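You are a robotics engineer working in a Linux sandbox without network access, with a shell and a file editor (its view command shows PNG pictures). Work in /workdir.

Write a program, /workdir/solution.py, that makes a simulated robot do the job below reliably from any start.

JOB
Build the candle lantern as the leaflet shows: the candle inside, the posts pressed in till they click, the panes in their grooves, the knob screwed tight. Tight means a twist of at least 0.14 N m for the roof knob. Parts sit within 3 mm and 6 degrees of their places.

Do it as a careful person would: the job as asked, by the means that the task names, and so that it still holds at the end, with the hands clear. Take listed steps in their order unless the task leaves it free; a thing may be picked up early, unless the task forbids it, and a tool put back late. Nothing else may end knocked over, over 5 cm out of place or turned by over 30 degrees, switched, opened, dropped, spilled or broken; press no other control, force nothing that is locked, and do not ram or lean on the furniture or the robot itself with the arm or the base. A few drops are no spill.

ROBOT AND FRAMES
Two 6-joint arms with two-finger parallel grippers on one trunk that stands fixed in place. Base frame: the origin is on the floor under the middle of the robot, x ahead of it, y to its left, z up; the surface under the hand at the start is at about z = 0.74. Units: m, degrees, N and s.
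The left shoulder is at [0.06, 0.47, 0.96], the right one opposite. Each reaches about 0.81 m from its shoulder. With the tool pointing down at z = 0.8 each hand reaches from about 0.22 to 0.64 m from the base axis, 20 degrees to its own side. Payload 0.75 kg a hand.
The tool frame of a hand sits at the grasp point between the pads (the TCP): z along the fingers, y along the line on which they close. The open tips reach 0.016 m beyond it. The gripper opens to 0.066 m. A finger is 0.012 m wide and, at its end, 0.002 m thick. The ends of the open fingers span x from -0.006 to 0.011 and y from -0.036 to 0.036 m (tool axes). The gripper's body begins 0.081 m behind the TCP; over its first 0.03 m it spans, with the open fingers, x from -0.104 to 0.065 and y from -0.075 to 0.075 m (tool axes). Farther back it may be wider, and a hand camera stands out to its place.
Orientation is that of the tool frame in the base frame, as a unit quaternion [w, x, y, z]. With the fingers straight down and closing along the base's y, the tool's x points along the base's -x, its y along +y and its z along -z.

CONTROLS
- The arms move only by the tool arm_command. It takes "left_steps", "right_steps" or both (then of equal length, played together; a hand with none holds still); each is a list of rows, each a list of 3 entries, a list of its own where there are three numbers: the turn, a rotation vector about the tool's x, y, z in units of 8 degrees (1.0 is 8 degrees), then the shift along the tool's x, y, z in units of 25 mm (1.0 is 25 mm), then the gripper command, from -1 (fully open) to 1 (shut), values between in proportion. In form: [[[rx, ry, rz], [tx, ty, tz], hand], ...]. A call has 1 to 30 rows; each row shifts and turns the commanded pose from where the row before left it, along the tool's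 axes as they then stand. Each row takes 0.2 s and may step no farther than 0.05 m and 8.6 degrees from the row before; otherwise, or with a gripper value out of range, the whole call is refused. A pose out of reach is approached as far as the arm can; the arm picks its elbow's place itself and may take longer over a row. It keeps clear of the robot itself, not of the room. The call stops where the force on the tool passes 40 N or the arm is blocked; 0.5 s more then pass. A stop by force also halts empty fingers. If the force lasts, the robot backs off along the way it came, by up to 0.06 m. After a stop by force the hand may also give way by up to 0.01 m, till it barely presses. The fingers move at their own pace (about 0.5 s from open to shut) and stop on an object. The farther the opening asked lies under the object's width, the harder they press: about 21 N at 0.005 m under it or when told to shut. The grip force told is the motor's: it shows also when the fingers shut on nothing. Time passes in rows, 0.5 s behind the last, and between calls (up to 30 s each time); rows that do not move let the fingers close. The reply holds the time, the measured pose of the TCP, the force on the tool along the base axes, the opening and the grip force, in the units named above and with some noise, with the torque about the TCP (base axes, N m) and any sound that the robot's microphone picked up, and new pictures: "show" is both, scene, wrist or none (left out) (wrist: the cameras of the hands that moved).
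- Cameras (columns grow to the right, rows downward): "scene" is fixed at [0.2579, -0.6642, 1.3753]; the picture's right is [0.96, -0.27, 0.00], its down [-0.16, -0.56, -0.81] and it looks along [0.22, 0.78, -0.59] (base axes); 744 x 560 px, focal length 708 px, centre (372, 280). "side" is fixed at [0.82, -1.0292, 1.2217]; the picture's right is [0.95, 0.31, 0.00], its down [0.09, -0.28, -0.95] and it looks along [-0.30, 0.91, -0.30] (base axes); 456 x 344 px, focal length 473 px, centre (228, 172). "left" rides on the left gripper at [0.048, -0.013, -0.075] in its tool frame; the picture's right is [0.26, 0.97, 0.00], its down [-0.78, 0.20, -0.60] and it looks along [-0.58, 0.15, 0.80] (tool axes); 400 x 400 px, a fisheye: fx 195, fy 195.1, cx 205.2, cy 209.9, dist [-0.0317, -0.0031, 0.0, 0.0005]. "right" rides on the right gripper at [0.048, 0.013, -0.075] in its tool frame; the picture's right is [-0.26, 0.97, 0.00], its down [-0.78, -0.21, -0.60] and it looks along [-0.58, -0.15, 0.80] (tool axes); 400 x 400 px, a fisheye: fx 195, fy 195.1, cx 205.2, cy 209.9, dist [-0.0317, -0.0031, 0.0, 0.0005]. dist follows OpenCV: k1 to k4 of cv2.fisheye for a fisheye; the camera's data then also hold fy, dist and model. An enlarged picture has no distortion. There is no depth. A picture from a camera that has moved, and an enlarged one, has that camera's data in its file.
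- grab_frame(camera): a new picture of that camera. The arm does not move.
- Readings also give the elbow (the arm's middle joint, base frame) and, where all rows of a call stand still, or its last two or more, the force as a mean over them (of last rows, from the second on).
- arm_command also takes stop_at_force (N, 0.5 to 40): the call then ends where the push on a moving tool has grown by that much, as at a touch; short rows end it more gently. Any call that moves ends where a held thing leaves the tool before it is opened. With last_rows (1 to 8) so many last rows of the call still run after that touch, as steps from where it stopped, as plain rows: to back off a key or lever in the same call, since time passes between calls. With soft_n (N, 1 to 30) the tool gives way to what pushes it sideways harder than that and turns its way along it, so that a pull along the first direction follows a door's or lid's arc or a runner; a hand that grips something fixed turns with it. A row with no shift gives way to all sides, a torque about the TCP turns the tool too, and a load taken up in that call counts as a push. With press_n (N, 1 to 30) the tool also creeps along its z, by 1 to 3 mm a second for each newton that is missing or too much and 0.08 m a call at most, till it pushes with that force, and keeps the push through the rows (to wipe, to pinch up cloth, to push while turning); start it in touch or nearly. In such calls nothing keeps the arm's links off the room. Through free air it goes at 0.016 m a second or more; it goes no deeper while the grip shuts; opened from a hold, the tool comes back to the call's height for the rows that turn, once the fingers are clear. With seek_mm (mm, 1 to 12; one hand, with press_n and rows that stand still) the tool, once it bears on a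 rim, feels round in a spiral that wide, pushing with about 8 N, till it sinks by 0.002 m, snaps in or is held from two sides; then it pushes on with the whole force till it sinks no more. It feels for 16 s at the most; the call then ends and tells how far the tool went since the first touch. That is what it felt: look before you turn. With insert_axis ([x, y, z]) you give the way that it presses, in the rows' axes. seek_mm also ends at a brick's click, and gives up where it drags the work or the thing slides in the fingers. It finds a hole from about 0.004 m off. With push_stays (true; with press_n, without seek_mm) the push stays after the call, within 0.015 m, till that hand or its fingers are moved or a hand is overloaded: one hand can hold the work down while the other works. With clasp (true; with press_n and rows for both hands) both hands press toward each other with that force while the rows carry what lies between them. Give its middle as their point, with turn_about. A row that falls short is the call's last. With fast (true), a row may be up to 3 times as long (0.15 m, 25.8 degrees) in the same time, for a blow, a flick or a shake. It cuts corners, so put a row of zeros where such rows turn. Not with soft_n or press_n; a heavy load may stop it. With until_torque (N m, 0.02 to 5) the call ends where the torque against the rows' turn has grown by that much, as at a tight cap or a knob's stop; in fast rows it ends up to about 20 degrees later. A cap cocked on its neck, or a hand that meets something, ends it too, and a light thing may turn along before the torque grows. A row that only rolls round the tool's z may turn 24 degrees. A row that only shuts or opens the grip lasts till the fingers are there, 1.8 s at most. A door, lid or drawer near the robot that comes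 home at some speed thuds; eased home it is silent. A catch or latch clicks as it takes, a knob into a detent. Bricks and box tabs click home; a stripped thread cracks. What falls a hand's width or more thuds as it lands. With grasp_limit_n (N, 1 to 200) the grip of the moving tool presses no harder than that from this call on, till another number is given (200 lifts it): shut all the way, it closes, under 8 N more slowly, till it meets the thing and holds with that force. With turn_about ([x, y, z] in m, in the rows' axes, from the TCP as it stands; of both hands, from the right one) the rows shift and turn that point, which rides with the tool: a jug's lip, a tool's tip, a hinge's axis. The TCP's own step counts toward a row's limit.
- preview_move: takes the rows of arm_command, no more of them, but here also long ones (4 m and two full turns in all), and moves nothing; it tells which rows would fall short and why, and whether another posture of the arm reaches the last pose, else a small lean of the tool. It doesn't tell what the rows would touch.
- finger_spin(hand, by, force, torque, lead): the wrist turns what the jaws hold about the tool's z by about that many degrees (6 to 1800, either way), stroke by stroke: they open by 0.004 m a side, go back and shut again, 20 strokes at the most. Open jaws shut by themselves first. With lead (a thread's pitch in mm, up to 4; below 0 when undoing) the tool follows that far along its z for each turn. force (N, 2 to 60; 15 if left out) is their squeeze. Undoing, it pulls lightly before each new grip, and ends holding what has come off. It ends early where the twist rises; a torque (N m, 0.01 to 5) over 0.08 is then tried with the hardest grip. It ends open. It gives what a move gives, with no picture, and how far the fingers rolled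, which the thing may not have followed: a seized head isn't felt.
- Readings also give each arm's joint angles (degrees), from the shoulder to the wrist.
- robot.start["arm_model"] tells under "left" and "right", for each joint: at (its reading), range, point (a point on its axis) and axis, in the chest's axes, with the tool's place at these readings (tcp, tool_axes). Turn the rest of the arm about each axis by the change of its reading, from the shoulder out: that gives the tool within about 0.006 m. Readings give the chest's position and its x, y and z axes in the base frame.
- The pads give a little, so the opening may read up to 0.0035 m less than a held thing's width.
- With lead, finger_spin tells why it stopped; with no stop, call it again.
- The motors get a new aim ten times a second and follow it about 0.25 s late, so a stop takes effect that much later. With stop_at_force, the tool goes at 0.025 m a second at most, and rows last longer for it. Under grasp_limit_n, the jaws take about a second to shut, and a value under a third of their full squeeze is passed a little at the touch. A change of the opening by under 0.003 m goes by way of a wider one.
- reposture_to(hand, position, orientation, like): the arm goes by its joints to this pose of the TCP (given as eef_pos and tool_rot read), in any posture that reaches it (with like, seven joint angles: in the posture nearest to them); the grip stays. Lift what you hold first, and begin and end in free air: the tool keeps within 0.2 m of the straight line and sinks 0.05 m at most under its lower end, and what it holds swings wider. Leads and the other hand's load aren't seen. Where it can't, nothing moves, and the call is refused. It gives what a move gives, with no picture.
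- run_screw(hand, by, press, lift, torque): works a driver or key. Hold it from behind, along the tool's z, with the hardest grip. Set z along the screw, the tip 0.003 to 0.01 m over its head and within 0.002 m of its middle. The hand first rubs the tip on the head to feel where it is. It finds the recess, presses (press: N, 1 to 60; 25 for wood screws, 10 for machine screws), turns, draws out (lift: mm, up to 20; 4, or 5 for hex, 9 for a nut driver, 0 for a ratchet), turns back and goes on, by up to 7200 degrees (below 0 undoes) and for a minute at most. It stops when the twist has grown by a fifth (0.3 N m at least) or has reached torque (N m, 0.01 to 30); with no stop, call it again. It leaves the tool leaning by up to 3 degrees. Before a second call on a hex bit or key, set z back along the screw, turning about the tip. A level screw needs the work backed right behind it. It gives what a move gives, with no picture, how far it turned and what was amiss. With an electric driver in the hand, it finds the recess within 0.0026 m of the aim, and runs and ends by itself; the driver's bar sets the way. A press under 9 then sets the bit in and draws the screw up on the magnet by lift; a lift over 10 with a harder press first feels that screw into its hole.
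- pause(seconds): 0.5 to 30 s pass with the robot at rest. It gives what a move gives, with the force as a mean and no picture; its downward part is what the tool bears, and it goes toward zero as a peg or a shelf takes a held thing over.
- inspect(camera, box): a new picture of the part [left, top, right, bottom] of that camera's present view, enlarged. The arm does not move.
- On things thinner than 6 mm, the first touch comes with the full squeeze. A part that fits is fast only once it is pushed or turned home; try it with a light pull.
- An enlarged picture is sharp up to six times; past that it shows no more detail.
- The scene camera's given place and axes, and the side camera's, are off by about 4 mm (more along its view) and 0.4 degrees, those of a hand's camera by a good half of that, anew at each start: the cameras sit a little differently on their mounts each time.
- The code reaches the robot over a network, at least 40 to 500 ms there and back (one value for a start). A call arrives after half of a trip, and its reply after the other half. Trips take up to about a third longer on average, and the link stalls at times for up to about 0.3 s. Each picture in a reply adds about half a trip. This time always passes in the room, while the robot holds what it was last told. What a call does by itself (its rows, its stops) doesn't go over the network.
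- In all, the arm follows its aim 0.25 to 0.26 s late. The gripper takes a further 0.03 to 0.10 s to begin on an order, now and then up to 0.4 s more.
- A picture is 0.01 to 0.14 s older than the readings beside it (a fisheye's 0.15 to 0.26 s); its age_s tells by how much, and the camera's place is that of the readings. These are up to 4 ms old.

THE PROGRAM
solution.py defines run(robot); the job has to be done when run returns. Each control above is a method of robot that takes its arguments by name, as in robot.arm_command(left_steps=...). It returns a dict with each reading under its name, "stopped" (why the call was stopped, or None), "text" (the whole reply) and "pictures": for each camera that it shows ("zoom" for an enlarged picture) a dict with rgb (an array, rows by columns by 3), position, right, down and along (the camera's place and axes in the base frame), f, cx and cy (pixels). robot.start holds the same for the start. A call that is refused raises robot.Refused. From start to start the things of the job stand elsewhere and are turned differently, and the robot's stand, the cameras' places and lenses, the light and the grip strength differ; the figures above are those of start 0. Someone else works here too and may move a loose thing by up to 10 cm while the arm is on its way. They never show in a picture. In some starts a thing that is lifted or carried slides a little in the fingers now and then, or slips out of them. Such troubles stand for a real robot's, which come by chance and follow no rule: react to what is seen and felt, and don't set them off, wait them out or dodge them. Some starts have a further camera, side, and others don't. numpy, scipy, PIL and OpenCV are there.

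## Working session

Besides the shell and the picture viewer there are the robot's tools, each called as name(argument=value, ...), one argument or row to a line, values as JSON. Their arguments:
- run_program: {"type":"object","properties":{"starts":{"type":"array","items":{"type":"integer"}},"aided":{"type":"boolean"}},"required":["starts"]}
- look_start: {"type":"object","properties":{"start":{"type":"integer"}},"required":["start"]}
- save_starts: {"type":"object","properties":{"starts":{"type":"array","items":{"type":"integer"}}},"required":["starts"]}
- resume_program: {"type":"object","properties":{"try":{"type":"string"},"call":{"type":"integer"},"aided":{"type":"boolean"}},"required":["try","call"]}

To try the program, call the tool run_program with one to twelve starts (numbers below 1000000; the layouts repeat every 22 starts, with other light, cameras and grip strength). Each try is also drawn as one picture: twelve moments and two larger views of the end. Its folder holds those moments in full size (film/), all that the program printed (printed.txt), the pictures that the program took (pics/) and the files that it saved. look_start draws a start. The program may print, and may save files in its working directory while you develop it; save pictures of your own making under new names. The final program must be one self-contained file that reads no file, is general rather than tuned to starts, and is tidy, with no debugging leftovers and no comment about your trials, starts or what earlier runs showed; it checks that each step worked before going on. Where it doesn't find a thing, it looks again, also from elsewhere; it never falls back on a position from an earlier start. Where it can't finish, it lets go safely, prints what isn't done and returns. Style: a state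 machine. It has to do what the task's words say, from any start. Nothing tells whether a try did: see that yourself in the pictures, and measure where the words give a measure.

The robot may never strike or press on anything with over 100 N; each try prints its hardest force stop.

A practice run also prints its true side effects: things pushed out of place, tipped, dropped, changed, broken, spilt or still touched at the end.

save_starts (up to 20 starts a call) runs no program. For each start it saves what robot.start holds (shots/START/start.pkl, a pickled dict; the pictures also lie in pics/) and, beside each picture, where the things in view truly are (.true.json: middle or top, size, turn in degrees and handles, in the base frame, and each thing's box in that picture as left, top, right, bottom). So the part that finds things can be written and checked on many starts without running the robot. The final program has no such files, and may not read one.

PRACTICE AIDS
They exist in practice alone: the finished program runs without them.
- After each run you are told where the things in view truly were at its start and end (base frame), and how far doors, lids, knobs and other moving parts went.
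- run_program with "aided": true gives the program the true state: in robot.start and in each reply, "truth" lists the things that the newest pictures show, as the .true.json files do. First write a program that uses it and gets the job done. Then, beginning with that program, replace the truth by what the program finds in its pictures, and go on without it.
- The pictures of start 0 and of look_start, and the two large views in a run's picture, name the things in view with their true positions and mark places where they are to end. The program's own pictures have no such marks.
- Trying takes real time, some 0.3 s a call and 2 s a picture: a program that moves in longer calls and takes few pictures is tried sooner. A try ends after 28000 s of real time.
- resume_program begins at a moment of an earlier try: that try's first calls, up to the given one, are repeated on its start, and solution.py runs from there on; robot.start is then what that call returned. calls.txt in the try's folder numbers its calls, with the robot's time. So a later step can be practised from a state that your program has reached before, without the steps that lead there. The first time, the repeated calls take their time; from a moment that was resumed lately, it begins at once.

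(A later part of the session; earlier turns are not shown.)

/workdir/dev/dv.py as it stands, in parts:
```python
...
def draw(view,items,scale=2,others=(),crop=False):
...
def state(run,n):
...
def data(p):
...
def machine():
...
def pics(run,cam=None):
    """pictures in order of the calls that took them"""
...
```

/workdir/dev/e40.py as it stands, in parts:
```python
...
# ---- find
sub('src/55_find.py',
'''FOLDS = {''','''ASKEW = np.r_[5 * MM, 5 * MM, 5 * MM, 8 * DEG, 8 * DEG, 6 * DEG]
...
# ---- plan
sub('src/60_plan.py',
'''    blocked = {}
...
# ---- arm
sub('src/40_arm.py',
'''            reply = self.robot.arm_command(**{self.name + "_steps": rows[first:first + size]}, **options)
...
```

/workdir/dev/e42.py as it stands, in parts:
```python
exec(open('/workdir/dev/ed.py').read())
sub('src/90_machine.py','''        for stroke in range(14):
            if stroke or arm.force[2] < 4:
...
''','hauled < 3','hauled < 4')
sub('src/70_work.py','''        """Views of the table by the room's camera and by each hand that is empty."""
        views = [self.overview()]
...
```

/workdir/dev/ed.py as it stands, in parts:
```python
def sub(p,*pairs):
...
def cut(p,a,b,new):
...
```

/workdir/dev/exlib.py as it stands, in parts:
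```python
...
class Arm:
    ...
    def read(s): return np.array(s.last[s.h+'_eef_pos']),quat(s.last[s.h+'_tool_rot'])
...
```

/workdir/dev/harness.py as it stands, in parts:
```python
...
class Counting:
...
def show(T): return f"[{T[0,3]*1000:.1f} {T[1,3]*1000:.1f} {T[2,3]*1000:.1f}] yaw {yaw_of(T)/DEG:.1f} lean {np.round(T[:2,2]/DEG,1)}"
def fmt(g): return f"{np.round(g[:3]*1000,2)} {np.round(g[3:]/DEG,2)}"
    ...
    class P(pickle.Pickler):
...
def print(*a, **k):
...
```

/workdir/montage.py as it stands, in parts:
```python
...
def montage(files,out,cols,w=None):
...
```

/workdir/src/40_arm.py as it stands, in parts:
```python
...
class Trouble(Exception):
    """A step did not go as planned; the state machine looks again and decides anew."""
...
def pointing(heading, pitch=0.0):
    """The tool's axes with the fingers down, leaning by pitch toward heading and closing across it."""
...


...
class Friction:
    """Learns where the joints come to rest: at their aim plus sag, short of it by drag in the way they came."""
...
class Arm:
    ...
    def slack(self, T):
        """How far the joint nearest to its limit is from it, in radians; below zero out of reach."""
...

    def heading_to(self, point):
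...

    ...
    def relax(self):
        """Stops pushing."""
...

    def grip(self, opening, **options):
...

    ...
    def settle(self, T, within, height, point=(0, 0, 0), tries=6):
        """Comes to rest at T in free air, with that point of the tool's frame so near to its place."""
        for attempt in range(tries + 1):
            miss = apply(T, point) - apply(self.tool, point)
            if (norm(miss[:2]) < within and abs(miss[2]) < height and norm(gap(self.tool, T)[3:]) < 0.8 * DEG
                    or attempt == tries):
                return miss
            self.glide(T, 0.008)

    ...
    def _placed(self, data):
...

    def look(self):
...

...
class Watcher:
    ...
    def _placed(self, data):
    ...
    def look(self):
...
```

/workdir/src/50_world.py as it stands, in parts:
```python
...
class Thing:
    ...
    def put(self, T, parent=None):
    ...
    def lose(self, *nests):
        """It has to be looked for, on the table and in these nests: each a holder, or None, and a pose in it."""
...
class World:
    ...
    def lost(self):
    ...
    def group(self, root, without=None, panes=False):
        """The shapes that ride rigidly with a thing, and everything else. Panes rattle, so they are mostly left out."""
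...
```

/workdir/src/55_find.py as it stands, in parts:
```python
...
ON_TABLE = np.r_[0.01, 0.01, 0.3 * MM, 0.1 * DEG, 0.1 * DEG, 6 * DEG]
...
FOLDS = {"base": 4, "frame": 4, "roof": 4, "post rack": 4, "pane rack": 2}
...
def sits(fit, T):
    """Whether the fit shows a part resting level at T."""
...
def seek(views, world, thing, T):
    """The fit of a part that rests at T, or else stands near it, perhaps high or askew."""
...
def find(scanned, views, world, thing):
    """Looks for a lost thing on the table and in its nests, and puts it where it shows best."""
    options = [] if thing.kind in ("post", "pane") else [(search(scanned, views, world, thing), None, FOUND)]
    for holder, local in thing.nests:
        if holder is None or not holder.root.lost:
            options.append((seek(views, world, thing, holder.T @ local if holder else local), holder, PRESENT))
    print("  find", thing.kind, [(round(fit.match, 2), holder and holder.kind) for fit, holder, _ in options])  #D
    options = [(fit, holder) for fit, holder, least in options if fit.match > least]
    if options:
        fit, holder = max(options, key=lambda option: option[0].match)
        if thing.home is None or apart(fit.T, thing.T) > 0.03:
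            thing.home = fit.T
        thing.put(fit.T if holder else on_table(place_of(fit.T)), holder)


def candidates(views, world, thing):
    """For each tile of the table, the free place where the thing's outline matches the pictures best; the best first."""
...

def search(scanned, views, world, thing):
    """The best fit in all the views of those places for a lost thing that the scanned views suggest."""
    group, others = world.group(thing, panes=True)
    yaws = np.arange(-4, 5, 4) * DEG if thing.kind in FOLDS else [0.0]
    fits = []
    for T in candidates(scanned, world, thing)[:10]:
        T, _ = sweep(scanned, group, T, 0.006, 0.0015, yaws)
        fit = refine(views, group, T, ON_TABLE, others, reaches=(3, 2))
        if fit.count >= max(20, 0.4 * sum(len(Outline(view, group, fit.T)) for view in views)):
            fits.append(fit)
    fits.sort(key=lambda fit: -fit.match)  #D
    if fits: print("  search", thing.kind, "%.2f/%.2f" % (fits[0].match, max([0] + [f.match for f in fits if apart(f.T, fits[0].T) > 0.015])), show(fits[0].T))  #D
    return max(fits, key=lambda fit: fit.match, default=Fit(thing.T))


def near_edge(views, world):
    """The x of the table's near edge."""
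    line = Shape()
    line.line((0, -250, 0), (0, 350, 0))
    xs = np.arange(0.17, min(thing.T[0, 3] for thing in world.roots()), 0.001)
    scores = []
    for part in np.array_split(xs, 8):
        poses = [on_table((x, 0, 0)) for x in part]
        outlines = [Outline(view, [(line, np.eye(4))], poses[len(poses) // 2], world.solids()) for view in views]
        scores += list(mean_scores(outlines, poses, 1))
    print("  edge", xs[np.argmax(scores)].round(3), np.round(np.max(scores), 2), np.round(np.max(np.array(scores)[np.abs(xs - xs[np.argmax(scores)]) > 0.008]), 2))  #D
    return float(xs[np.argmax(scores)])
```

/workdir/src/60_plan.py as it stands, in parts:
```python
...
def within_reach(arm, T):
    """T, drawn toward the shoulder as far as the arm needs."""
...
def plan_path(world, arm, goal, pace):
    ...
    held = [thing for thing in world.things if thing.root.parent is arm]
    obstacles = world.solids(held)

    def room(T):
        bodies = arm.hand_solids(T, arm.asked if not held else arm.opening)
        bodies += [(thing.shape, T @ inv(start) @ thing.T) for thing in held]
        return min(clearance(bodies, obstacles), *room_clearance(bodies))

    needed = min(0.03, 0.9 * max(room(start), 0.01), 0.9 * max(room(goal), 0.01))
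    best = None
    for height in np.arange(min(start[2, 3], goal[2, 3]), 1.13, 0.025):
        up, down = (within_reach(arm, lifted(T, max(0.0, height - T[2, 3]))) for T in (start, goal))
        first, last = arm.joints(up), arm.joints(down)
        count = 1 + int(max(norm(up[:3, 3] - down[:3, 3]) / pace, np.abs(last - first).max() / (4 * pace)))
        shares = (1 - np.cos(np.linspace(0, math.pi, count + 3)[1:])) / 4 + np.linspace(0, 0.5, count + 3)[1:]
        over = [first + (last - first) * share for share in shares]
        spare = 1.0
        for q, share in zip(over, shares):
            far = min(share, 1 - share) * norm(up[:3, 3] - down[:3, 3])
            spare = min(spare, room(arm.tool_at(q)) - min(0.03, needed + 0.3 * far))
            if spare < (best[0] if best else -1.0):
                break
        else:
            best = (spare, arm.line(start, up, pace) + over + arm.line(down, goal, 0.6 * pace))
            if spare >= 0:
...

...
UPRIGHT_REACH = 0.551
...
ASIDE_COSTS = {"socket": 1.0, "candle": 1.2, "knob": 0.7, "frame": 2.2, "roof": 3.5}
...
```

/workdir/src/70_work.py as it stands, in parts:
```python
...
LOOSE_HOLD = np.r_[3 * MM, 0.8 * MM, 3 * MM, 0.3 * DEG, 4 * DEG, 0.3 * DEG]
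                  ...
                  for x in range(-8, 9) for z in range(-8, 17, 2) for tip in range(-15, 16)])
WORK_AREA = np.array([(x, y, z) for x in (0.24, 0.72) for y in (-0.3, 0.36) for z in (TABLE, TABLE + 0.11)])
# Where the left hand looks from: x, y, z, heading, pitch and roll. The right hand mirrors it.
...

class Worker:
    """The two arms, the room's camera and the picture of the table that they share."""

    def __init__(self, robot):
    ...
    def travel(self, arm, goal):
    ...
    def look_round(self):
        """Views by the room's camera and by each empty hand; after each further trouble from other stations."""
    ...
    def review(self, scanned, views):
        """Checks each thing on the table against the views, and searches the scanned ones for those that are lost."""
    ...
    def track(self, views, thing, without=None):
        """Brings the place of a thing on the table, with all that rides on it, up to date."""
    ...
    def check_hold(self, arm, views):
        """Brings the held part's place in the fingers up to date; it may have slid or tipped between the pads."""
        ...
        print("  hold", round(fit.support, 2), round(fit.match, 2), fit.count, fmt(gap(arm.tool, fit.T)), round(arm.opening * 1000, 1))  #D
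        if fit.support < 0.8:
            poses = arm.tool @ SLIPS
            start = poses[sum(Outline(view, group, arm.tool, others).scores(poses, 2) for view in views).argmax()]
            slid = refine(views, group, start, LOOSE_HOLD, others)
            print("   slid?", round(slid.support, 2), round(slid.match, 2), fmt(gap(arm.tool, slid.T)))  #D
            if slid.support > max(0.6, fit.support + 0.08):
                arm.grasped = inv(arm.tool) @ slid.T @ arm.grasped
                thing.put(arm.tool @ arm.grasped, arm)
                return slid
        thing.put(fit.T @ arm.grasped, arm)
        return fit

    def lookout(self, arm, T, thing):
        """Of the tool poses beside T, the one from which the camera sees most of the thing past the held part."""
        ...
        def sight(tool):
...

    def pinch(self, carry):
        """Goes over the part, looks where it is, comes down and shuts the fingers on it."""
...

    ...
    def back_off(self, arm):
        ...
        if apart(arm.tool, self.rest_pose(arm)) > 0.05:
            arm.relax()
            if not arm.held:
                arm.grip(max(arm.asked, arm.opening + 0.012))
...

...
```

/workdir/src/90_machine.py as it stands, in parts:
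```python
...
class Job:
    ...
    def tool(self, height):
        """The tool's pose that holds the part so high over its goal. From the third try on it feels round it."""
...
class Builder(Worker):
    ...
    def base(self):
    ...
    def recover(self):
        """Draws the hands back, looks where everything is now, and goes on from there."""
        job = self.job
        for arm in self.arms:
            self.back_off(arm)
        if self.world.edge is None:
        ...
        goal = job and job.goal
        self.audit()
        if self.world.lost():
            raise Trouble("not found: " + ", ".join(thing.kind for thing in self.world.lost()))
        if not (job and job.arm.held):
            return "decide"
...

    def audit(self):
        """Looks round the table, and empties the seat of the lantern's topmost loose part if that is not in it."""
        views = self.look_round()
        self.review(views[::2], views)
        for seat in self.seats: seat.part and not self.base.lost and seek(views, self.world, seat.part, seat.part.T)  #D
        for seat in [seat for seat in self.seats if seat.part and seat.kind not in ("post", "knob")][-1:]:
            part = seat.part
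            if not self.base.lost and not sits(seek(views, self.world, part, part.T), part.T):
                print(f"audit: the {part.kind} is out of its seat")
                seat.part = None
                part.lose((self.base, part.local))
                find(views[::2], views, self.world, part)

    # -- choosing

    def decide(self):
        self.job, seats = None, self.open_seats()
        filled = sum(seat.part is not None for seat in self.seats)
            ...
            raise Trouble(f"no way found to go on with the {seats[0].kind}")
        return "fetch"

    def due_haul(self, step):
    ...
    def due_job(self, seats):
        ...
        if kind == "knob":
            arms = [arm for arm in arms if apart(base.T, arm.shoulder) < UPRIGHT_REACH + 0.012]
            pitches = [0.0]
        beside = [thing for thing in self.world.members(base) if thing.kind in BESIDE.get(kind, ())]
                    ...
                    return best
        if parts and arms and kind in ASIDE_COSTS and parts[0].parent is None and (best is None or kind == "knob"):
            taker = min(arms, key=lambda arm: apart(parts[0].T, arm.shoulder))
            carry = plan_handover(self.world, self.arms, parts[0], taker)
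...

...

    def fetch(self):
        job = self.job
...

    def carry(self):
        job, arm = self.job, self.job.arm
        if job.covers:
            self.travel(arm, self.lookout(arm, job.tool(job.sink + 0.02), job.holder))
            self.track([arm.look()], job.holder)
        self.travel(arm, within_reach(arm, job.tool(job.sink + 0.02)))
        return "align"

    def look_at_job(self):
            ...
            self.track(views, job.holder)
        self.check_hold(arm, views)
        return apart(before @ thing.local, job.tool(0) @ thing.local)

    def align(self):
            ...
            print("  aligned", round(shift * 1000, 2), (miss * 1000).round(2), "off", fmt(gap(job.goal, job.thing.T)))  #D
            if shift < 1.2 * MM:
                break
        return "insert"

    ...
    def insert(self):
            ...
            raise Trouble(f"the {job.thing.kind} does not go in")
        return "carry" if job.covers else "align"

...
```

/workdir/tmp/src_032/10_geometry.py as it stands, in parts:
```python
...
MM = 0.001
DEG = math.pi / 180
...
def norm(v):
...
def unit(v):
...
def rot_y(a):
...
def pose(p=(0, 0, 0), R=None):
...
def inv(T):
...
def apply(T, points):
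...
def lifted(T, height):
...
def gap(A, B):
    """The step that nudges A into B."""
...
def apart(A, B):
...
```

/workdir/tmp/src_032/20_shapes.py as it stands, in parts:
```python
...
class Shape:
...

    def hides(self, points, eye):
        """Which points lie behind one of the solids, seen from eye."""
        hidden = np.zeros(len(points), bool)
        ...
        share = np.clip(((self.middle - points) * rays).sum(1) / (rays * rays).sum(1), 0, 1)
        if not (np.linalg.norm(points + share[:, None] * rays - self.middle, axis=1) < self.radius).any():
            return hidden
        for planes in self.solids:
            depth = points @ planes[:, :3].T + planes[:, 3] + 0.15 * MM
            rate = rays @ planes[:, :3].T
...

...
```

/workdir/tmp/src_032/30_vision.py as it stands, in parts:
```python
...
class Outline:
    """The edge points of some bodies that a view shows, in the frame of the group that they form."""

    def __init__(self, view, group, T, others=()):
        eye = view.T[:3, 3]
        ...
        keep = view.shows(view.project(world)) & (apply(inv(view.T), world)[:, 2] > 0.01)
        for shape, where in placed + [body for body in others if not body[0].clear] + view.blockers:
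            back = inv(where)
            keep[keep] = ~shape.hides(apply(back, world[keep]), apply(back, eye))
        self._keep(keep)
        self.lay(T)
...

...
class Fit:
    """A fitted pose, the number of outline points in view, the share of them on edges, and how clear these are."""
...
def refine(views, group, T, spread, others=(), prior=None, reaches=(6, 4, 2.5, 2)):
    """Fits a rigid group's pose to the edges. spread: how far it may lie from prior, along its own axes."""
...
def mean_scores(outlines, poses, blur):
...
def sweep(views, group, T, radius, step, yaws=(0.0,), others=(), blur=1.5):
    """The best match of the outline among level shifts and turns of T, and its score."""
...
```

View /workdir/tmp/a.png

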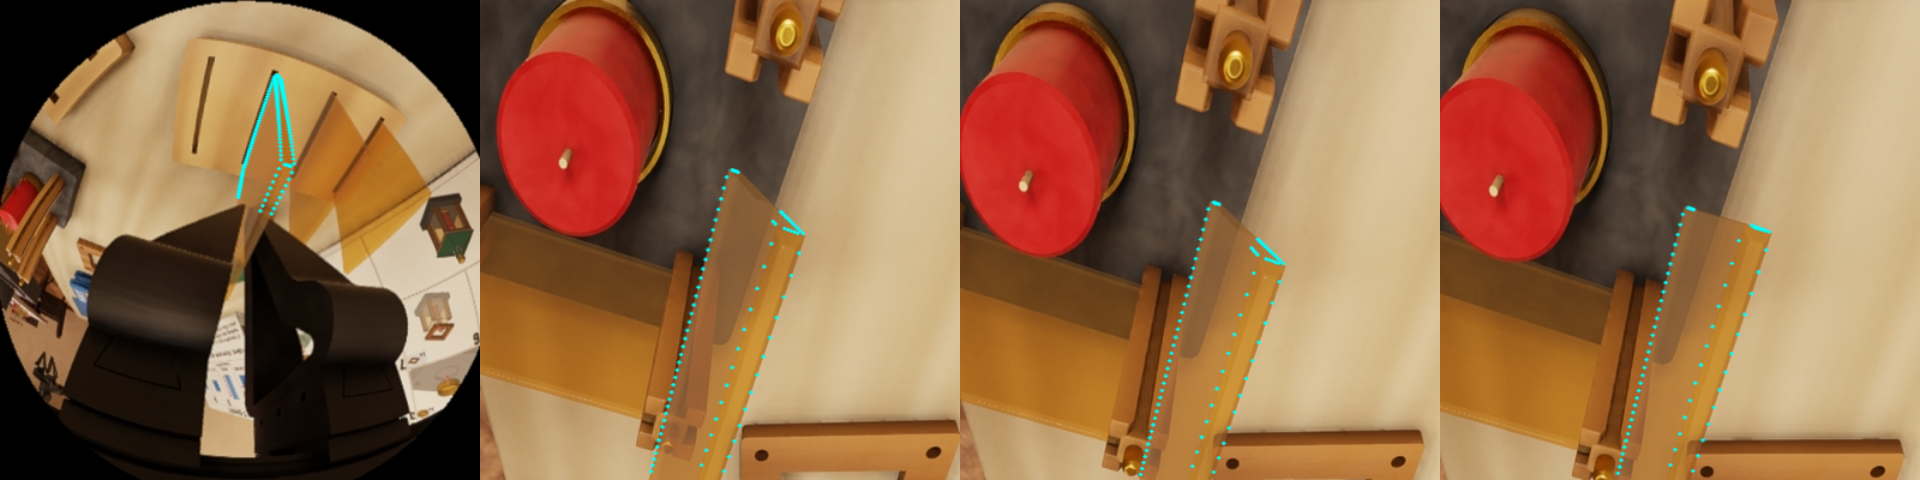

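```bash
cd /workdir && cat > dev/s2.py <<'E'
import glob,re,sys,numpy as np,collections
H=collections.defaultdict(list);A=collections.defaultdict(list);O=collections.defaultdict(list);S=collections.defaultdict(list)
num=lambda l:[float(x) for x in re.findall(r'-?\d+\.?\d*',l.split('np.')[0])]
for f in sorted(sum((glob.glob(f'runs/{p}_*/log.txt') for p in sys.argv[1:]),[])):
    k=None;st=None;prev=''
    for l in open(f):
        m=re.match(r'  plan (\w+) ',l)
        if m:k=m[1]
        if l.startswith('-- '): st=l.split()[1:3]
        if l.startswith('  hold'): H[k].append(num(l))
        if l.startswith('   slid?') and (num(l)[0]>max(.6,num(prev)[0]+.08) or num(prev)[0]<.62): print(f[5:-8],k,st,prev.strip()[:22],l.strip())
        if l.startswith('  aligned'): A[k].append(np.linalg.norm(num(l)[1:4]))
        m=re.match(r'  other ([a-z ]+) ([\d.]+) (\d+)',l)
        if m and int(m[3])>40: O[m[1]].append(float(m[2]))
        m=re.match(r'  seek ([a-z ]+) ([\d.]+) (\d+)',l)
        if m: S[m[1]].append(float(m[2]))
        prev=l
for k,v in H.items(): v=np.array(v);print(k,len(v),'support',np.sort(v[:,0])[:6],'<.8: %.2f'%(v[:,0]<.8).mean(),'match',np.sort(v[:,1])[:4],'miss',np.sort(A[k])[-4:].round(1))
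print('other',{k:sorted(v)[:3] for k,v in O.items()});print('seek',{k:(sorted(v)[:4],np.median(v)) for k,v in S.items()})
E
python3 dev/s2.py 032 033; grep -A3 "drag: the roof\|drag: the base" runs/033_start12/log.txt | cut -c1-160;  grep -B3 "drag: the roof" runs/033_start12/log.txt | cut -c1-160
```

```text
032_start16 post ['align', '#253'] hold 0.7 0.6 213 [-1.3 slid? 0.87 0.7 [-1.81 -0.46 -1.45] [ 0.16 -0.09 -0.32]
032_start4 pane ['align', '#290'] hold 0.7 0.37 168 [-1. slid? 0.94 0.54 [ 0.96  0.64 -1.29] [-0.12  0.02 -0.  ]
032_start4 pane ['align', '#325'] hold 0.37 0.3 295 [ 0. slid? 0.94 0.53 [-0.22 -1.49 -0.04] [-0.05 -0.61 -0.04]
032_start4 pane ['insert', '#336'] hold 0.55 0.41 271 [-0 slid? 0.95 0.56 [ 0.96  0.48 -2.53] [-0.25  0.08  0.03]
032_start7 post ['align', '#272'] hold 0.74 0.64 226 [-0 slid? 0.88 0.67 [-2.48  0.76 -1.42] [ 0.21  1.27 -0.03]
032_start7 pane ['align', '#400'] hold 0.61 0.48 310 [ 0 slid? 0.96 0.63 [ 0.99 -0.87  2.14] [-0.03 -4.14  0.31]
032_start7 pane ['align', '#534'] hold 0.67 0.52 338 [2. slid? 0.96 0.6 [-3.59  0.66 -6.53] [-0.24  5.44 -0.14]
032_start8 pane ['align', '#243'] hold 0.75 0.5 329 [ 1. slid? 0.97 0.59 [ 2.93 -0.72  3.19] [-0.19 -3.   -0.04]
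032_start8 pane ['fetch', '#294'] hold 0.71 0.48 139 [ 0 slid? 0.91 0.51 [-0.98  0.52  7.34] [ 0.09  0.64 -0.21]
033_start10 pane ['align', '#376'] hold 0.64 0.38 196 [-0 slid? 0.98 0.55 [ 0.79  0.77 -0.15] [-0.1   0.03  0.19]
033_start10 frame ['align', '#442'] hold 0.77 0.62 196 [1. slid? 0.94 0.69 [1.26 0.03 6.25] [-0.18  1.73 -0.08]
033_start12 pane ['align', '#368'] hold 0.8 0.47 304 [-0. slid? 0.91 0.53 [ 1.65 -0.77  6.18] [-0.26 -0.08  0.06]
033_start12 roof ['align', '#493'] hold 0.59 0.42 221 [1. slid? 0.82 0.7 [2.94 0.58 6.57] [0.39 0.43 0.44]
033_start4 pane ['align', '#321'] hold 0.8 0.55 326 [-0. slid? 0.96 0.6 [-1.51 -0.38  0.8 ] [-0.26 -0.7   0.04]
033_start6 candle ['align', '#130'] hold 0.37 0.35 132 [ 0 slid? 0.38 0.43 [-3.6  -0.41  6.27] [-0.07 14.43  0.02]
033_start6 candle ['align', '#130'] hold 0.47 0.35 131 [ 1 slid? 0.43 0.41 [-3.5  -0.55  5.91] [ 0.06 11.52 -0.02]
033_start6 candle ['align', '#130'] hold 0.36 0.36 134 [ 0 slid? 0.79 0.61 [ 5.68 -0.37 20.63] [ 0.21  4.76 -0.05]
033_start6 pane ['align', '#290'] hold 0.7 0.44 302 [ 0. slid? 0.9 0.5 [ 3.64 -0.32  1.  ] [-0.33 -3.14  0.22]
033_start7 pane ['align', '#307'] hold 0.5 0.35 328 [ 1. slid? 0.51 0.36 [ 7.67 -1.11  7.77] [ 0.15 11.3   0.65]
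033_start7 pane ['align', '#307'] hold 0.39 0.28 318 [ 0 slid? 0.46 0.35 [ 7.88 -0.22 17.1 ] [ 0.23 13.23  0.4 ]
033_start7 pane ['align', '#307'] hold 0.4 0.29 323 [ 0. slid? 0.59 0.32 [ 8.07 -0.19  6.54] [  0.43 -12.63  -0.03]
033_start7 pane ['align', '#344'] hold 0.48 0.32 320 [-0 slid? 0.63 0.43 [4.43 0.6  1.65] [-0.3   5.18  0.58]
033_start7 pane ['align', '#344'] hold 0.47 0.34 326 [-0 slid? 0.86 0.46 [ 2.99 -0.8   1.5 ] [ 0.49 -4.17  0.33]
033_start7 pane ['align', '#376'] hold 0.6 0.39 323 [ 0. slid? 0.94 0.56 [1.15 0.44 2.34] [ 0.22 -5.22 -0.58]
033_start7 pane ['align', '#470'] hold 0.54 0.31 311 [-1 slid? 0.85 0.46 [1.28 1.47 0.48] [ 0.1   0.94 -0.  ]
033_start7 pane ['align', '#470'] hold 0.7 0.48 321 [ 0. slid? 0.97 0.63 [-1.2  -1.23  0.56] [-0.27 -1.4   0.28]
candle 51 support [0.36 0.37 0.47 0.78 0.8  0.8 ] <.8: 0.08 match [0.35 0.35 0.36 0.6 ] miss [1.8 2.8 4.9 8.6]
knob 92 support [0.82 0.83 0.83 0.84 0.84 0.84] <.8: 0.00 match [0.44 0.45 0.46 0.47] miss [1.2 1.4 1.6 1.9]
socket 62 support [0.62 0.66 0.7  0.7  0.73 0.73] <.8: 0.47 match [0.6  0.63 0.63 0.64] miss [1.4 1.8 1.8 2.1]
post 201 support [0.7  0.72 0.74 0.78 0.8  0.81] <.8: 0.02 match [0.56 0.57 0.57 0.58] miss [1.9 2.1 2.2 2.6]
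pane 273 support [0.37 0.39 0.4  0.47 0.48 0.5 ] <.8: 0.07 match [0.28 0.29 0.3  0.31] miss [5.  7.  7.3 7.4]
frame 46 support [0.77 0.82 0.82 0.83 0.83 0.85] <.8: 0.02 match [0.61 0.62 0.63 0.64] miss [1.9 1.9 2.6 2.6]
roof 96 support [0.59 0.72 0.73 0.74 0.76 0.77] <.8: 0.09 match [0.42 0.62 0.63 0.64] miss [1.7 1.9 2.2 2.2]
other {'frame': [0.53, 0.58, 0.6], 'pane rack': [0.35, 0.37, 0.42], 'candle': [0.68, 0.7, 0.7], 'base': [0.45, 0.46, 0.5], 'roof': [0.13, 0.42, 0.46], 'post rack': [0.51, 0.58, 0.58], 'socket': [0.7, 0.81]}
seek {'socket': ([0.08, 0.14, 0.19, 0.21], np.float64(0.22)), 'candle': ([0.11, 0.19, 0.3, 0.3], np.float64(0.34)), 'post': ([0.39, 0.42, 0.44, 0.46], np.float64(0.53)), 'pane': ([0.0, 0.0, 0.0, 0.31], np.float64(0.56)), 'frame': ([0.45, 0.48, 0.49, 0.54], np.float64(0.58)), 'roof': ([0.35, 0.65, 0.65, 0.66], np.float64(0.665)), 'knob': ([0.09, 0.47, 0.56, 0.56], np.float64(0.565))}
drag: the roof is not where it was
== state 51 recover t=162.2 cpu=30
  !!TRUTH roof d=59 dz=0 tilt=0 at [0.621, -0.113, 0.772]
  review base 0.69 1801 [ 1.16  0.01 -0.09] [-0.02 -0.01 -0.09]
--
drag: the base did not follow
== state 92 recover t=239.8 cpu=37
  review base 0.67 1655 [ 1.31  0.5  -0.25] [-0.01 -0.02  0.09]
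  review frame 0.67 1367 [ 0.11  0.05 -0.17] [-0.02  0.   -0.13]
  drag base [-88.1617  63.792  -30.    ] merit 0.49 right [-3.0 -44.9 37.9] yaw 0.0 lean [28.6  0. ]
  track base 1.0 0.76 166 [-1.48 -0.2  -0.17] [0.01 0.02 0.03]
  other roof 0.13 75
drag: the roof is not where it was
```

```bash
cd /workdir && awk '/plan roof seat/{f=1} /plan knob/{f=0} f' runs/033_start13/log.txt | cut -c1-150; sed -n '/drag base/,/dragged/p' runs/033_start12/log.txt | grep "haul\|drag\|pinch" | cut -c1-130 | tail -24
```

```text
  plan roof seat 0.62 right [566.2 -132.2 792.9] yaw 55.6 lean [16.2 23.6] -> [398.2 74.3 923.9] yaw 54.8 lean [16.5 23.4]
  track roof 0.93 0.71 279 [-1.36  1.   -0.16] [-0.05 -0.01  0.01]
  other base 0.64 22
  pinch roof miss [ 0.6 -0.4  0.4] opening 32.8
  hold 0.89 0.74 210 [-1.76  0.52  0.06] [-0.31 -0.11 -0.5 ] 32.8
-- carry #448 t=792.4
  track base 0.79 0.53 282 [-0.41  0.87 -0.44] [ 0.    0.   -0.09]
-- align #452 t=801.9
  hold 0.89 0.69 210 [-1.5   0.31  0.32] [-0.3  -0.01 -0.49] 32.8
  hold 0.87 0.68 210 [-1.37  0.26  0.25] [-0.36 -0.02 -0.57] 32.8
  aligned 0.14 [ 1.01 -1.18  0.1 ] off [-0.79  1.33 12.9 ] [ 0.14 -0.04  0.27]
-- insert #462 t=813.5
  lower 0.0 push None: [1.3  3.54 6.44] [ 0.8  -0.47  0.07] [ 0.  -0.1  2.2] 32.8
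  lower 0.0 push 7: [-0.09  2.75  5.05] [ 1.04  0.15 -0.56] [-3.8 -7.5 10.8] 32.8
retry: roof 1
-- carry #465 t=820.3
  track base 0.54 0.53 219 [-7.66 -1.84 -0.11] [-0.02  0.02  5.75]
-- align #469 t=826.9
  hold 0.83 0.64 207 [-2.03  0.12  0.36] [-0.67 -0.74 -0.14] 32.8
  hold 0.8 0.65 208 [-1.86  0.11  0.38] [-0.65 -0.77 -0.14] 32.8
  aligned 0.11 [ 0.04 -0.26  0.56] off [ 0.03  0.26 12.44] [ 0.08 -0.07  0.03]
-- insert #479 t=839.0
  lower 0.0 push None: [2.52 2.7  6.86] [ 0.81 -0.64  0.11] [ 5.7 10.   3.8] 32.8
  lower 0.0 push 7: [2.45 2.86 6.37] [ 0.72 -0.78  0.06] [-1.1  0.  12.3] 32.8
retry: roof 2
-- carry #482 t=845.8
  track base 0.57 0.46 259 [6.52 2.02 0.13] [-0.    0.03 -0.73]
-- align #486 t=852.0
  hold 0.87 0.68 208 [-2.1   0.28  0.01] [-0.5  -0.25 -0.15] 32.8
  hold 0.87 0.69 208 [-1.7   0.11 -0.16] [-0.36 -0.1  -0.13] 32.8
  aligned 0.64 [ 1.2   1.24 -0.88] off [-1.89 -3.05 13.88] [-0.23  0.39  0.07]
-- insert #496 t=863.6
  lower 0.0 push None: [0.97 0.45 7.  ] [ 0.51 -0.39 -0.28] [-2.8 -3.7 -0.2] 32.8
  lower 0.0 push 7: [1.07 1.78 6.13] [ 1.3  -0.43 -0.43] [ 2.6  4.3 15.1] 32.8
retry: roof 3
-- carry #499 t=870.4
  track base 0.84 0.6 246 [ 2.13 -2.7   0.16] [-0.03 -0.03 -4.73]
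-- align #503 t=876.2
  hold 0.91 0.69 208 [-2.02  0.44 -0.05] [-0.38 -0.23 -0.07] 32.8
  hold 0.89 0.69 208 [-1.67  0.26 -0.14] [-0.36 -0.19 -0.05] 32.8
  aligned 0.43 [ 0.42  0.02 -0.84] off [ 1.25  1.49 13.84] [-0.11 -0.05  0.05]
-- insert #507 t=879.5
  lower 0.0 push None: [3.63 4.5  7.37] [ 0.53 -0.74  0.18] [3.1 4.3 1.8] 32.8
  lower 0.0 push 7: [3.89 5.17 6.91] [ 0.96 -1.03  0.33] [ 4.6  6.9 15. ] 32.8
retry: roof 4
-- carry #510 t=886.4
  track base 0.86 0.57 297 [0.84 0.82 0.11] [-0.    0.02 -0.19]
-- align #514 t=892.8
  hold 0.87 0.69 208 [-1.54  0.24 -0.28] [-0.25 -0.04 -0.11] 32.8
  hold 0.86 0.7 208 [-2.25  0.47 -0.23] [-0.23 -0.09 -0.03] 32.8
  aligned 0.73 [0.62 0.21 0.5 ] off [-2.84 -0.03 12.5 ] [-0.2   0.22  0.08]
-- insert #523 t=903.1
  lower 0.0 push None: [-0.79  1.16  0.89] [ 0.06 -0.32  0.11] [ 7.1 12.2  3. ] 32.8
  lower 0.0 push 7: [-3.08 -1.49  0.8 ] [-0.1  -0.13  0.12] [6.1 9.  0.7] 32.8
-- release #525 t=907.5
  seated 0.88 280 [-2.87 -1.88 -0.15] [-0.41 -0.07  0.32] match 0.67
== state 529 decide t=912.5 cpu=48
-- fetch #530 t=912.5
drag: the roof is not where it was
-- drag #73 t=206.5
  drag base [-88.0679  64.1481 -30.    ] merit 0.49 right [-3.0 -44.9 37.9] yaw 0.0 lean [28.6  0. ]
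  pinch base miss [-2.5 -0.2 -1.3] opening 42.0
    haul 0 [-6.8  4.7 -0. ] dz 0.3 [0. 0. 0.] 6 [12.9 11.6  5.9] 41.8
    haul 1 [-12.5  10.7  -0. ] dz 0.6 [-1.9  1.3  0. ] 6.0 [14.4  9.7  4.4] 42.3
    haul 2 [-17.8  16.   -0. ] dz 0.7 [-5.4  4.3  0. ] 6.1 [10.4  2.2  5.2] 42.4
    haul 3 [-21.7  20.3  -0. ] dz 0.7 [-10.4   8.8   0. ] 6.5 [16.8  5.7  6.3] 42.3
    haul 4 [-25.3  23.4  -0. ] dz 0.4 [-15.   13.2   0. ] 6.8 [  4.6 -13.2  11.1] 42.3
    haul 5 [-28.8  26.4  -0. ] dz 0.5 [-14.9  13.3   0. ] 6.8 [12.3 -6.3 11.1] 42.3
    haul 6 [-32.4  28.8  -0. ] dz 0.7 [-14.8  13.4   0. ] 6.9 [  2.7 -17.6  13.8] 42.3
  dragged, off [ 70.1281 -54.1897  12.8206]
  drag base [-61.0831  53.158  -15.    ] merit 0.67 left [-44.9 -2.2 37.5] yaw -90.0 lean [-0.  -9.9]
  pinch base miss [-0.6  0.9 -0.7] opening 42.3
    haul 0 [-4.6  3.3 -0. ] dz 0.4 [0. 0. 0.] 6 [ 14.3 -16.6   3.9] 42.2
    haul 1 [-4.4  2.9 -0. ] dz 0.4 [-1.3  0.9  0. ] 6.0 [ 14.8 -16.4   3.4] 42.2
    haul 2 [-4.1  2.  -0. ] dz 0.3 [-2.5  1.7  0. ] 6.0 [ 15.2 -15.2   3.4] 42.2
    haul 3 [-3.6  1.4 -0. ] dz 0.3 [-3.7  2.3  0. ] 6.0 [ 14.1 -14.7   2.6] 42.2
    haul 4 [-3.5  1.3 -0. ] dz 0.2 [-4.7  2.7  0. ] 6.0 [ 14.2 -13.8   3.3] 42.2
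    haul 5 [-3.6  1.8 -0. ] dz 0.2 [-5.6  3.1  0. ] 6.0 [ 13.7 -13.9   4.8] 42.2
    haul 6 [-3.3  1.6 -0. ] dz 0.3 [-6.7  3.6  0. ] 6.0 [ 13.6 -13.5   4. ] 42.2
    haul 7 [-2.2  1.1 -0. ] dz 0.5 [-7.6  4.   0. ] 6.0 [ 13.4 -13.1   4.6] 42.2
    haul 8 [-1.8  0.4 -0. ] dz 0.2 [-8.2  4.3  0. ] 6.1 [ 13.7 -13.8   3.6] 42.2
  dragged, off [-1.489   0.3118  0.2183]
```

```bash
cd /workdir && cat > dev/h2.py <<'E'
exec(open('/workdir/dev/dv.py').read()); machine()
import re
def calls_pics(R):
    """call number -> picture"""
    calls=[l.split() for l in open(f'/workdir/runs/{R}/calls.txt')];ns=[int(c[0]) for c in calls if c[-1] in('grab_frame','inspect')]
    ps=[p for p in pics(R) if not os.path.basename(p).startswith('000')]
    assert len(ps)==len(ns),(len(ps),len(ns))
    return dict(zip(ns,ps))
if __name__=='__main__':
    R='033_start13';P=calls_pics(R);w=state(R,439) if os.path.exists(f'runs/{R}/state_439.pkl') else state(R,max(int(re.findall(r'\d+',f)[-1]) for f in glob.glob(f'runs/{R}/state_*') if int(re.findall(r'\d+',f)[-1])<448))
    arm=w.arms[1];arm.opening=.033;ims=[]
    for n in [k for k in P if 448<k<515]:print(n,P[n][-14:],end='; ')
    for n in (451,453,468,485,502,513):
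        v=arm._placed(data(P[n]));g,o=w.world.group(w.base);ims.append(draw(v,[(g,w.base.T)],1.5))
    montage(ims,'tmp/a.png',3)
E
python3 dev/h2.py
```

```text
449 /487_right.png; 451 /489_right.png; 453 /491_right.png; 456 /494_right.png; 466 /504_right.png; 468 /507_right.png; 470 /509_right.png; 473 /512_right.png; 483 /522_right.png; 485 /524_right.png; 487 /526_right.png; 490 /529_right.png; 500 /540_right.png; 502 /542_right.png; 504 /544_right.png; 507 /547_right.png; 511 /551_right.png; 513 /553_right.png; 
```

View /workdir/tmp/a.png

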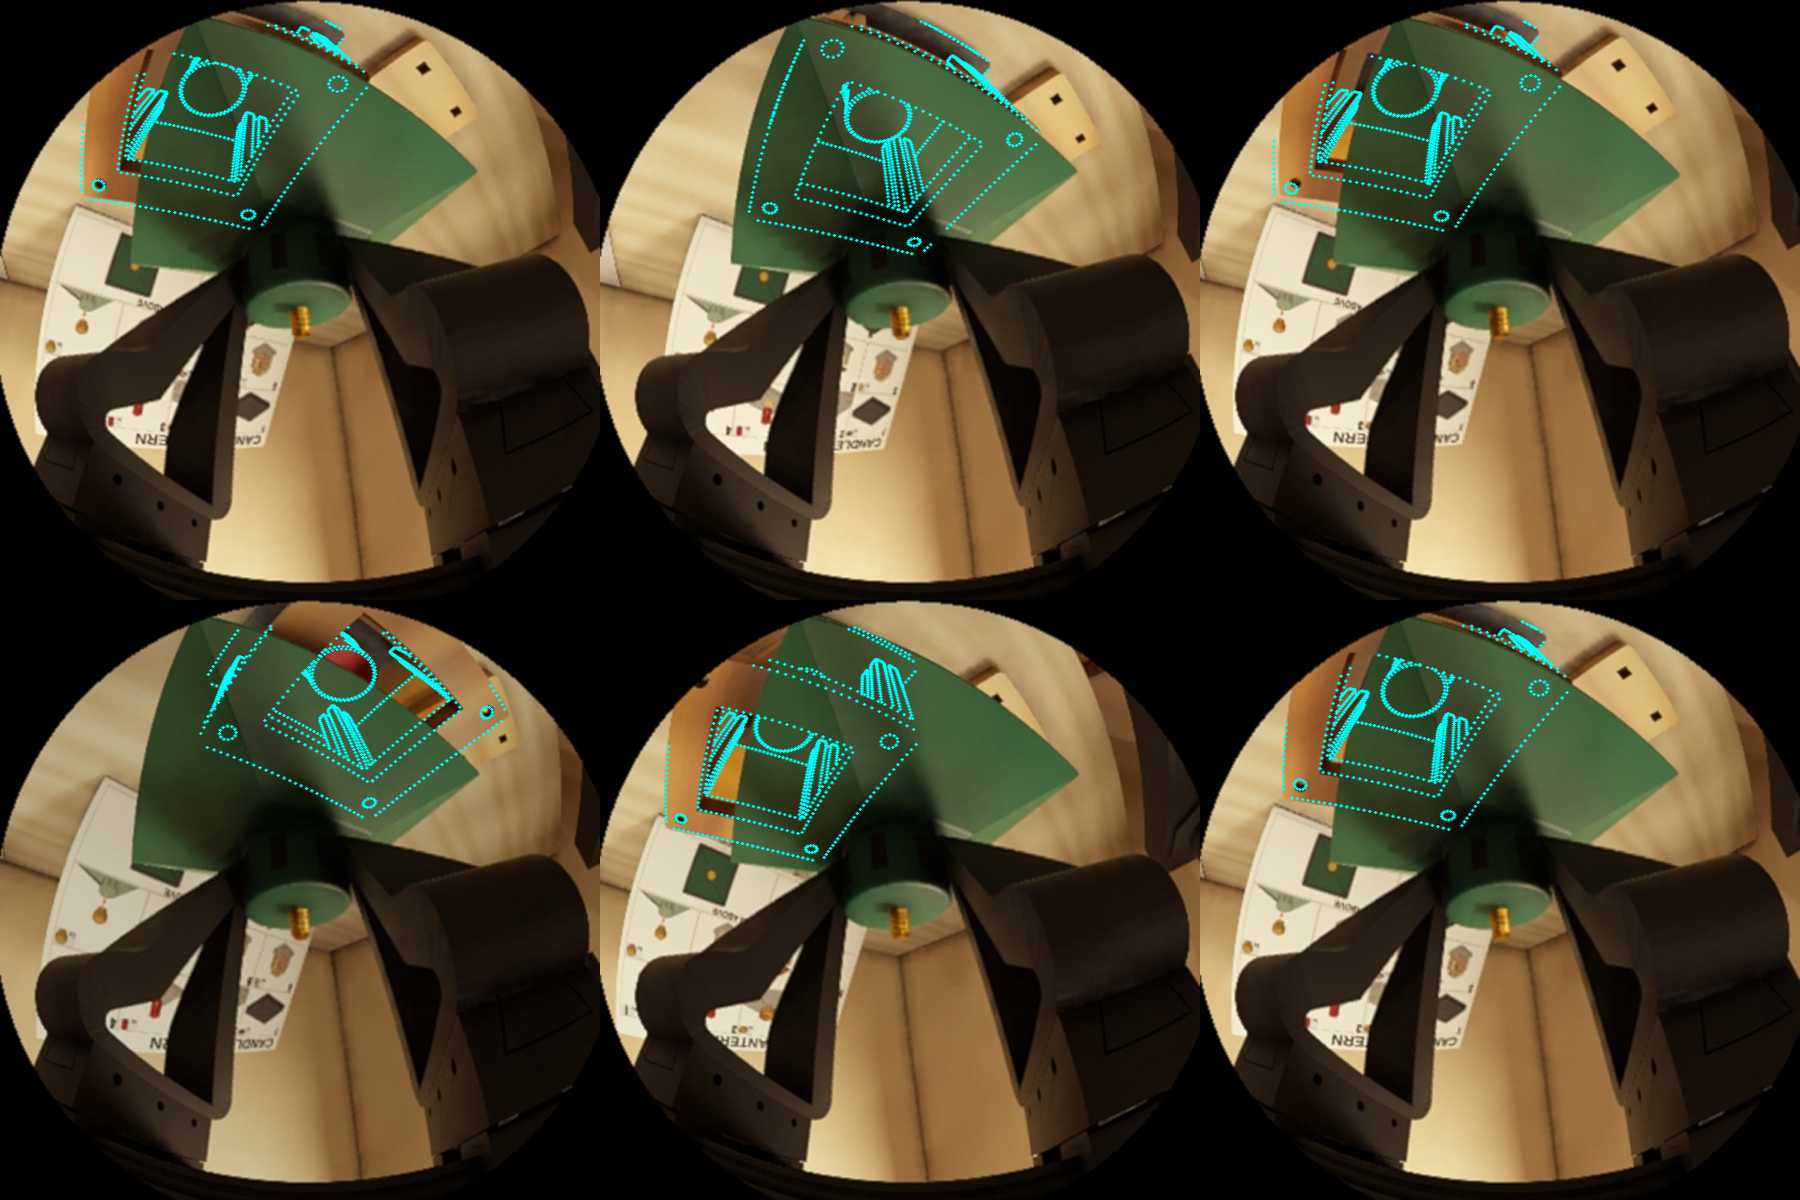

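```bash
cd /workdir && cat > dev/e43.py <<'E'
exec(open('/workdir/dev/ed.py').read())
sub('src/20_shapes.py','''    def hides(self, points, eye):
        """Which points lie behind one of the solids, seen from eye."""''','''    def hides(self, points, eye, margin=0.0):
        """Which points lie behind one of the solids, swollen by the margin, seen from eye."""''',
'axis=1) < self.radius).any():','axis=1) < self.radius + margin).any():',
'planes[:, 3] + 0.15 * MM','planes[:, 3] + 0.15 * MM - margin')
sub('src/30_vision.py','def __init__(self, view, group, T, others=()):','def __init__(self, view, group, T, others=(), margin=0.0):',
'''        for shape, where in placed + [body for body in others if not body[0].clear] + view.blockers:
            back = inv(where)
            keep[keep] = ~shape.hides(apply(back, world[keep]), apply(back, eye))
''','''        for k, (shape, where) in enumerate(placed + [body for body in others if not body[0].clear] + view.blockers):
            back = inv(where)
            keep[keep] = ~shape.hides(apply(back, world[keep]), apply(back, eye), margin * (k >= len(placed)))
''')
cut('src/55_find.py','def search(','def near_edge(','''def search(scanned, views, world, thing):
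    """The best fit in all the views of those places for a lost thing that the scanned views suggest.

    Edges on the rim of a known thing do not count, and a place near where it was last seen counts for more.
    """
    group, others = world.group(thing, panes=True)
    yaws = np.arange(-4, 5, 4) * DEG if thing.kind in FOLDS else [0.0]
    fits = []
    for T in candidates(scanned, world, thing)[:12]:
        T, _ = sweep(scanned, group, T, 0.006, 0.0015, yaws)
        fit = refine(views, group, T, ON_TABLE, others, reaches=(3, 2))
        outlines = [Outline(view, group, fit.T, others, 4 * MM) for view in views]
        if sum(map(len, outlines)) >= max(20, 0.4 * sum(len(Outline(view, group, fit.T)) for view in views)):
            fit.match = mean_scores(outlines, [fit.T], 1)[0] + 0.06 * (thing.home is not None and apart(fit.T, thing.T) < 0.13)
            fits.append(fit)
    fits.sort(key=lambda fit: -fit.match)  #D
    if fits: print("  search", thing.kind, "%.2f/%.2f" % (fits[0].match, max([0] + [f.match for f in fits if apart(f.T, fits[0].T) > 0.015])), show(fits[0].T))  #D
    return max(fits, key=lambda fit: fit.match, default=Fit(thing.T))


''')
sub('src/55_find.py','(round(fit.match, 2), holder','(round(float(fit.match), 2), holder')
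sub('src/40_arm.py','''                    or attempt == tries):''','''                    or attempt == tries or attempt >= 3 and norm(miss) > 4 * MM):''')
sub('src/60_plan.py','''    needed = min(0.03, 0.9''','''    ample = 0.048 if held and arm.held.kind in ("candle", "post", "pane") else 0.03
    needed = min(ample, 0.9''','min(0.03, needed + 0.3 * far)','min(ample, needed + 0.3 * far)')
cut('src/70_work.py','SLIPS = ','WORK_AREA','''SLIDES = np.array([(along, across) for along in np.arange(-8, 29, 1.5) for across in np.arange(-8, 8.1, 1.0)]) * MM
''')
cut('src/70_work.py','''        if fit.support < 0.8:
''','    def pinch(','''        if fit.support < 0.8:
            slid = slid_fit(views, group, arm.tool, others)
            print("   slid?", round(slid.support, 2), round(slid.match, 2), fmt(gap(arm.tool, slid.T)))  #D
            if slid.support > max(0.6, fit.support + 0.08) and slid.match > fit.match:
                fit, arm.grasped = slid, inv(arm.tool) @ slid.T @ arm.grasped
                thing.put(arm.tool @ arm.grasped, arm)
                return fit
        thing.put(fit.T @ arm.grasped, arm)
        return fit

''')
sub('src/70_work.py','''class Worker:''','''def slid_fit(views, group, tool, others):
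    """The best fit of a held part among all the ways in which it may have slid down and swung between the pads."""
    down = unit(-tool[2, :3] * (1, 0, 1))
    shifts = SLIDES @ np.array([down, np.cross((0, 1, 0), down)])
    starts = []
    for band in np.arange(-28, 29, 4):
        poses = tool @ np.array([pose(R=rot_y((band + tip) * DEG)) for tip in (-4 / 3, 0, 4 / 3)]).repeat(len(shifts), 0)
        poses[:, :3, 3] += np.tile(shifts, (3, 1)) @ tool[:3, :3].T
        middle = tool @ pose(down * 0.008, rot_y(band * DEG))
        scores = mean_scores([Outline(view, group, middle, others) for view in views], poses, 2)
        starts.append((scores.max(), poses[scores.argmax()]))
    starts.sort(key=lambda start: -start[0])
    return max((refine(views, group, T, LOOSE_HOLD, others) for _, T in starts[:6]), key=lambda fit: fit.match)


class Worker:''','''            arm.relax()
            if not arm.held:''','''            arm.friction = Friction()
            arm.relax()
            if not arm.held:''')
M='src/90_machine.py'
cut(M,'    def audit(self):','    # -- choosing','''    def audit(self):
        """Looks round the table and at the roof or the part just set in, and empties its seat if it is not in it."""
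        views = self.look_round()
        self.review(views[::2], views)
        for seat in self.seats:
            part = seat.part
            if part and not self.base.lost and seat.kind != "post" and (seat.kind == "roof" or self.job and self.job.seat is seat):
                fit = seek(views, self.world, part, part.T)
                if fit.count > 40 and not sits(fit, part.T):
                    print(f"audit: the {part.kind} is out of its seat")
                    seat.part = None
                    part.lose((part.parent, part.local))
                    find(views[::2], views, self.world, part)
        if self.world.lost():
            raise Trouble("not found: " + ", ".join(thing.kind for thing in self.world.lost()))

''')
sub(M,'''        self.audit()
        if self.world.lost():
            raise Trouble("not found: " + ", ".join(thing.kind for thing in self.world.lost()))
''','''        self.audit()
''',
'''            arms = [arm for arm in arms if apart(base.T, arm.shoulder) < UPRIGHT_REACH + 0.012]
''','''            point = apply(base.T @ seats[0].local, (0, 0, grip.height + grip.depth + grip.sink + 0.021))
            arms = [arm for arm in arms if arm.slack(pose(point, pointing(arm.heading_to(point)))) > 0]
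''',
'''        if parts and arms and kind in ASIDE_COSTS and parts[0].parent is None and (best is None or kind == "knob"):
''','''        loose = parts and kind in ASIDE_COSTS and parts[0].parent is None
        if loose and arms and (best is None or kind == "knob" and self.attempts < 4):
''',
'''        return "fetch"
''','''        return "sight" if self.job.covers and self.job.thing.parent is None else "fetch"
''',
'''    def fetch(self):''','''    def sight(self):
        """The part will hide its seat from the hand's camera, so the empty hand first looks from the same place."""
        job, arm = self.job, self.job.arm
        self.travel(arm, lifted(job.goal @ job.carry.grasp, job.sink + 0.01))
        self.track([arm.look()], job.holder)
        return "fetch"

    def fetch(self):''',
'''        job, arm = self.job, self.job.arm
        if job.covers:
            self.travel(arm, self.lookout(arm, job.tool(job.sink + 0.02), job.holder))
            self.track([arm.look()], job.holder)
        self.travel(arm, within_reach(arm, job.tool(job.sink + 0.02)))
''','''        job = self.job
        self.travel(job.arm, within_reach(job.arm, job.tool(job.sink + 0.033)))
''',
'''        self.check_hold(arm, views)
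        return apart(''','''        fit = self.check_hold(arm, views)
        if fit.support < 0.6 and fit.match < 0.45:
            raise Trouble(f"the {thing.kind} cannot be made out in the fingers")
        return apart(''',
'''            if shift < 1.2 * MM:
                break
''','''            if norm(miss) > 4 * MM:
                raise Trouble(f"the {job.thing.kind} does not come to rest over its place")
            if shift < 1.2 * MM:
                break
''',
'''        return "carry" if job.covers else "align"''','''        return "align"''')
E
python3 dev/e43.py; grep -n "lookout" src/*; cat dev/d3.py | head -40; cat dev/ds.py | head -40
```

```text
exec(open('/workdir/dev/ds.py').read())
import builtins
for s in map(int,sys.argv[1:]):
    arms,Wt,scene,zoom,hands=dataset(s);tr=truth(s%22);t0=time.time();W=World();log=[]
    print=lambda *a:log.append(' '.join(map(str,a[:3])).replace('  search ',''))
    for t in W.lost():
        f=search([zoom],[zoom],W,t)
        if f.match>.5: t.put(on_table(place_of(f.T)))
    t1=time.time()
    for v in hands: aim_view(v,W)
    calibrate(hands+[zoom],W);t2=time.time()
    for t in W.roots():
        g,o=W.group(t,panes=True);f=refine(hands,g,t.T,ON_TABLE,o,reaches=(2,));log.append(f"[{f.match:.2f} {apart(t.T,tr[t.kind][0])*1000:.1f}]")
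    t=W.one('knob');t.lost=True;search([zoom]+hands[::4],[zoom]+hands,W,t);t3=time.time()
    print=builtins.print
    print(s,' '.join(log),f"{t1-t0:.0f}s {t2-t1:.0f}s {t3-t2:.0f}s",flush=True);near_edge([zoom]+hands,W)
exec(open('/workdir/dev/dv.py').read())
import time
SETS={s:f'/workdir/runs/030_start{s}' for s in (44,23,25,27,29,30,32,37,41)}
def dataset(s):
    r=FakeRobot(0);arms={n:Arm(r,n) for n in('left','right')};W=Watcher(r,'scene');d=SETS[s]
    fs=[f for f in sorted(glob.glob(d+'/pics/*.png')) if '/000_' not in f]
    zoom=W._placed(data([f for f in fs if 'zoom' in f][0]));scene=W._placed(data([f for f in fs if 'scene' in f][0]))
    hands=[arms[n]._placed(data(f)) for f in fs for n in arms if f.endswith(n+'.png')]
    return arms,W,scene,zoom,hands
```

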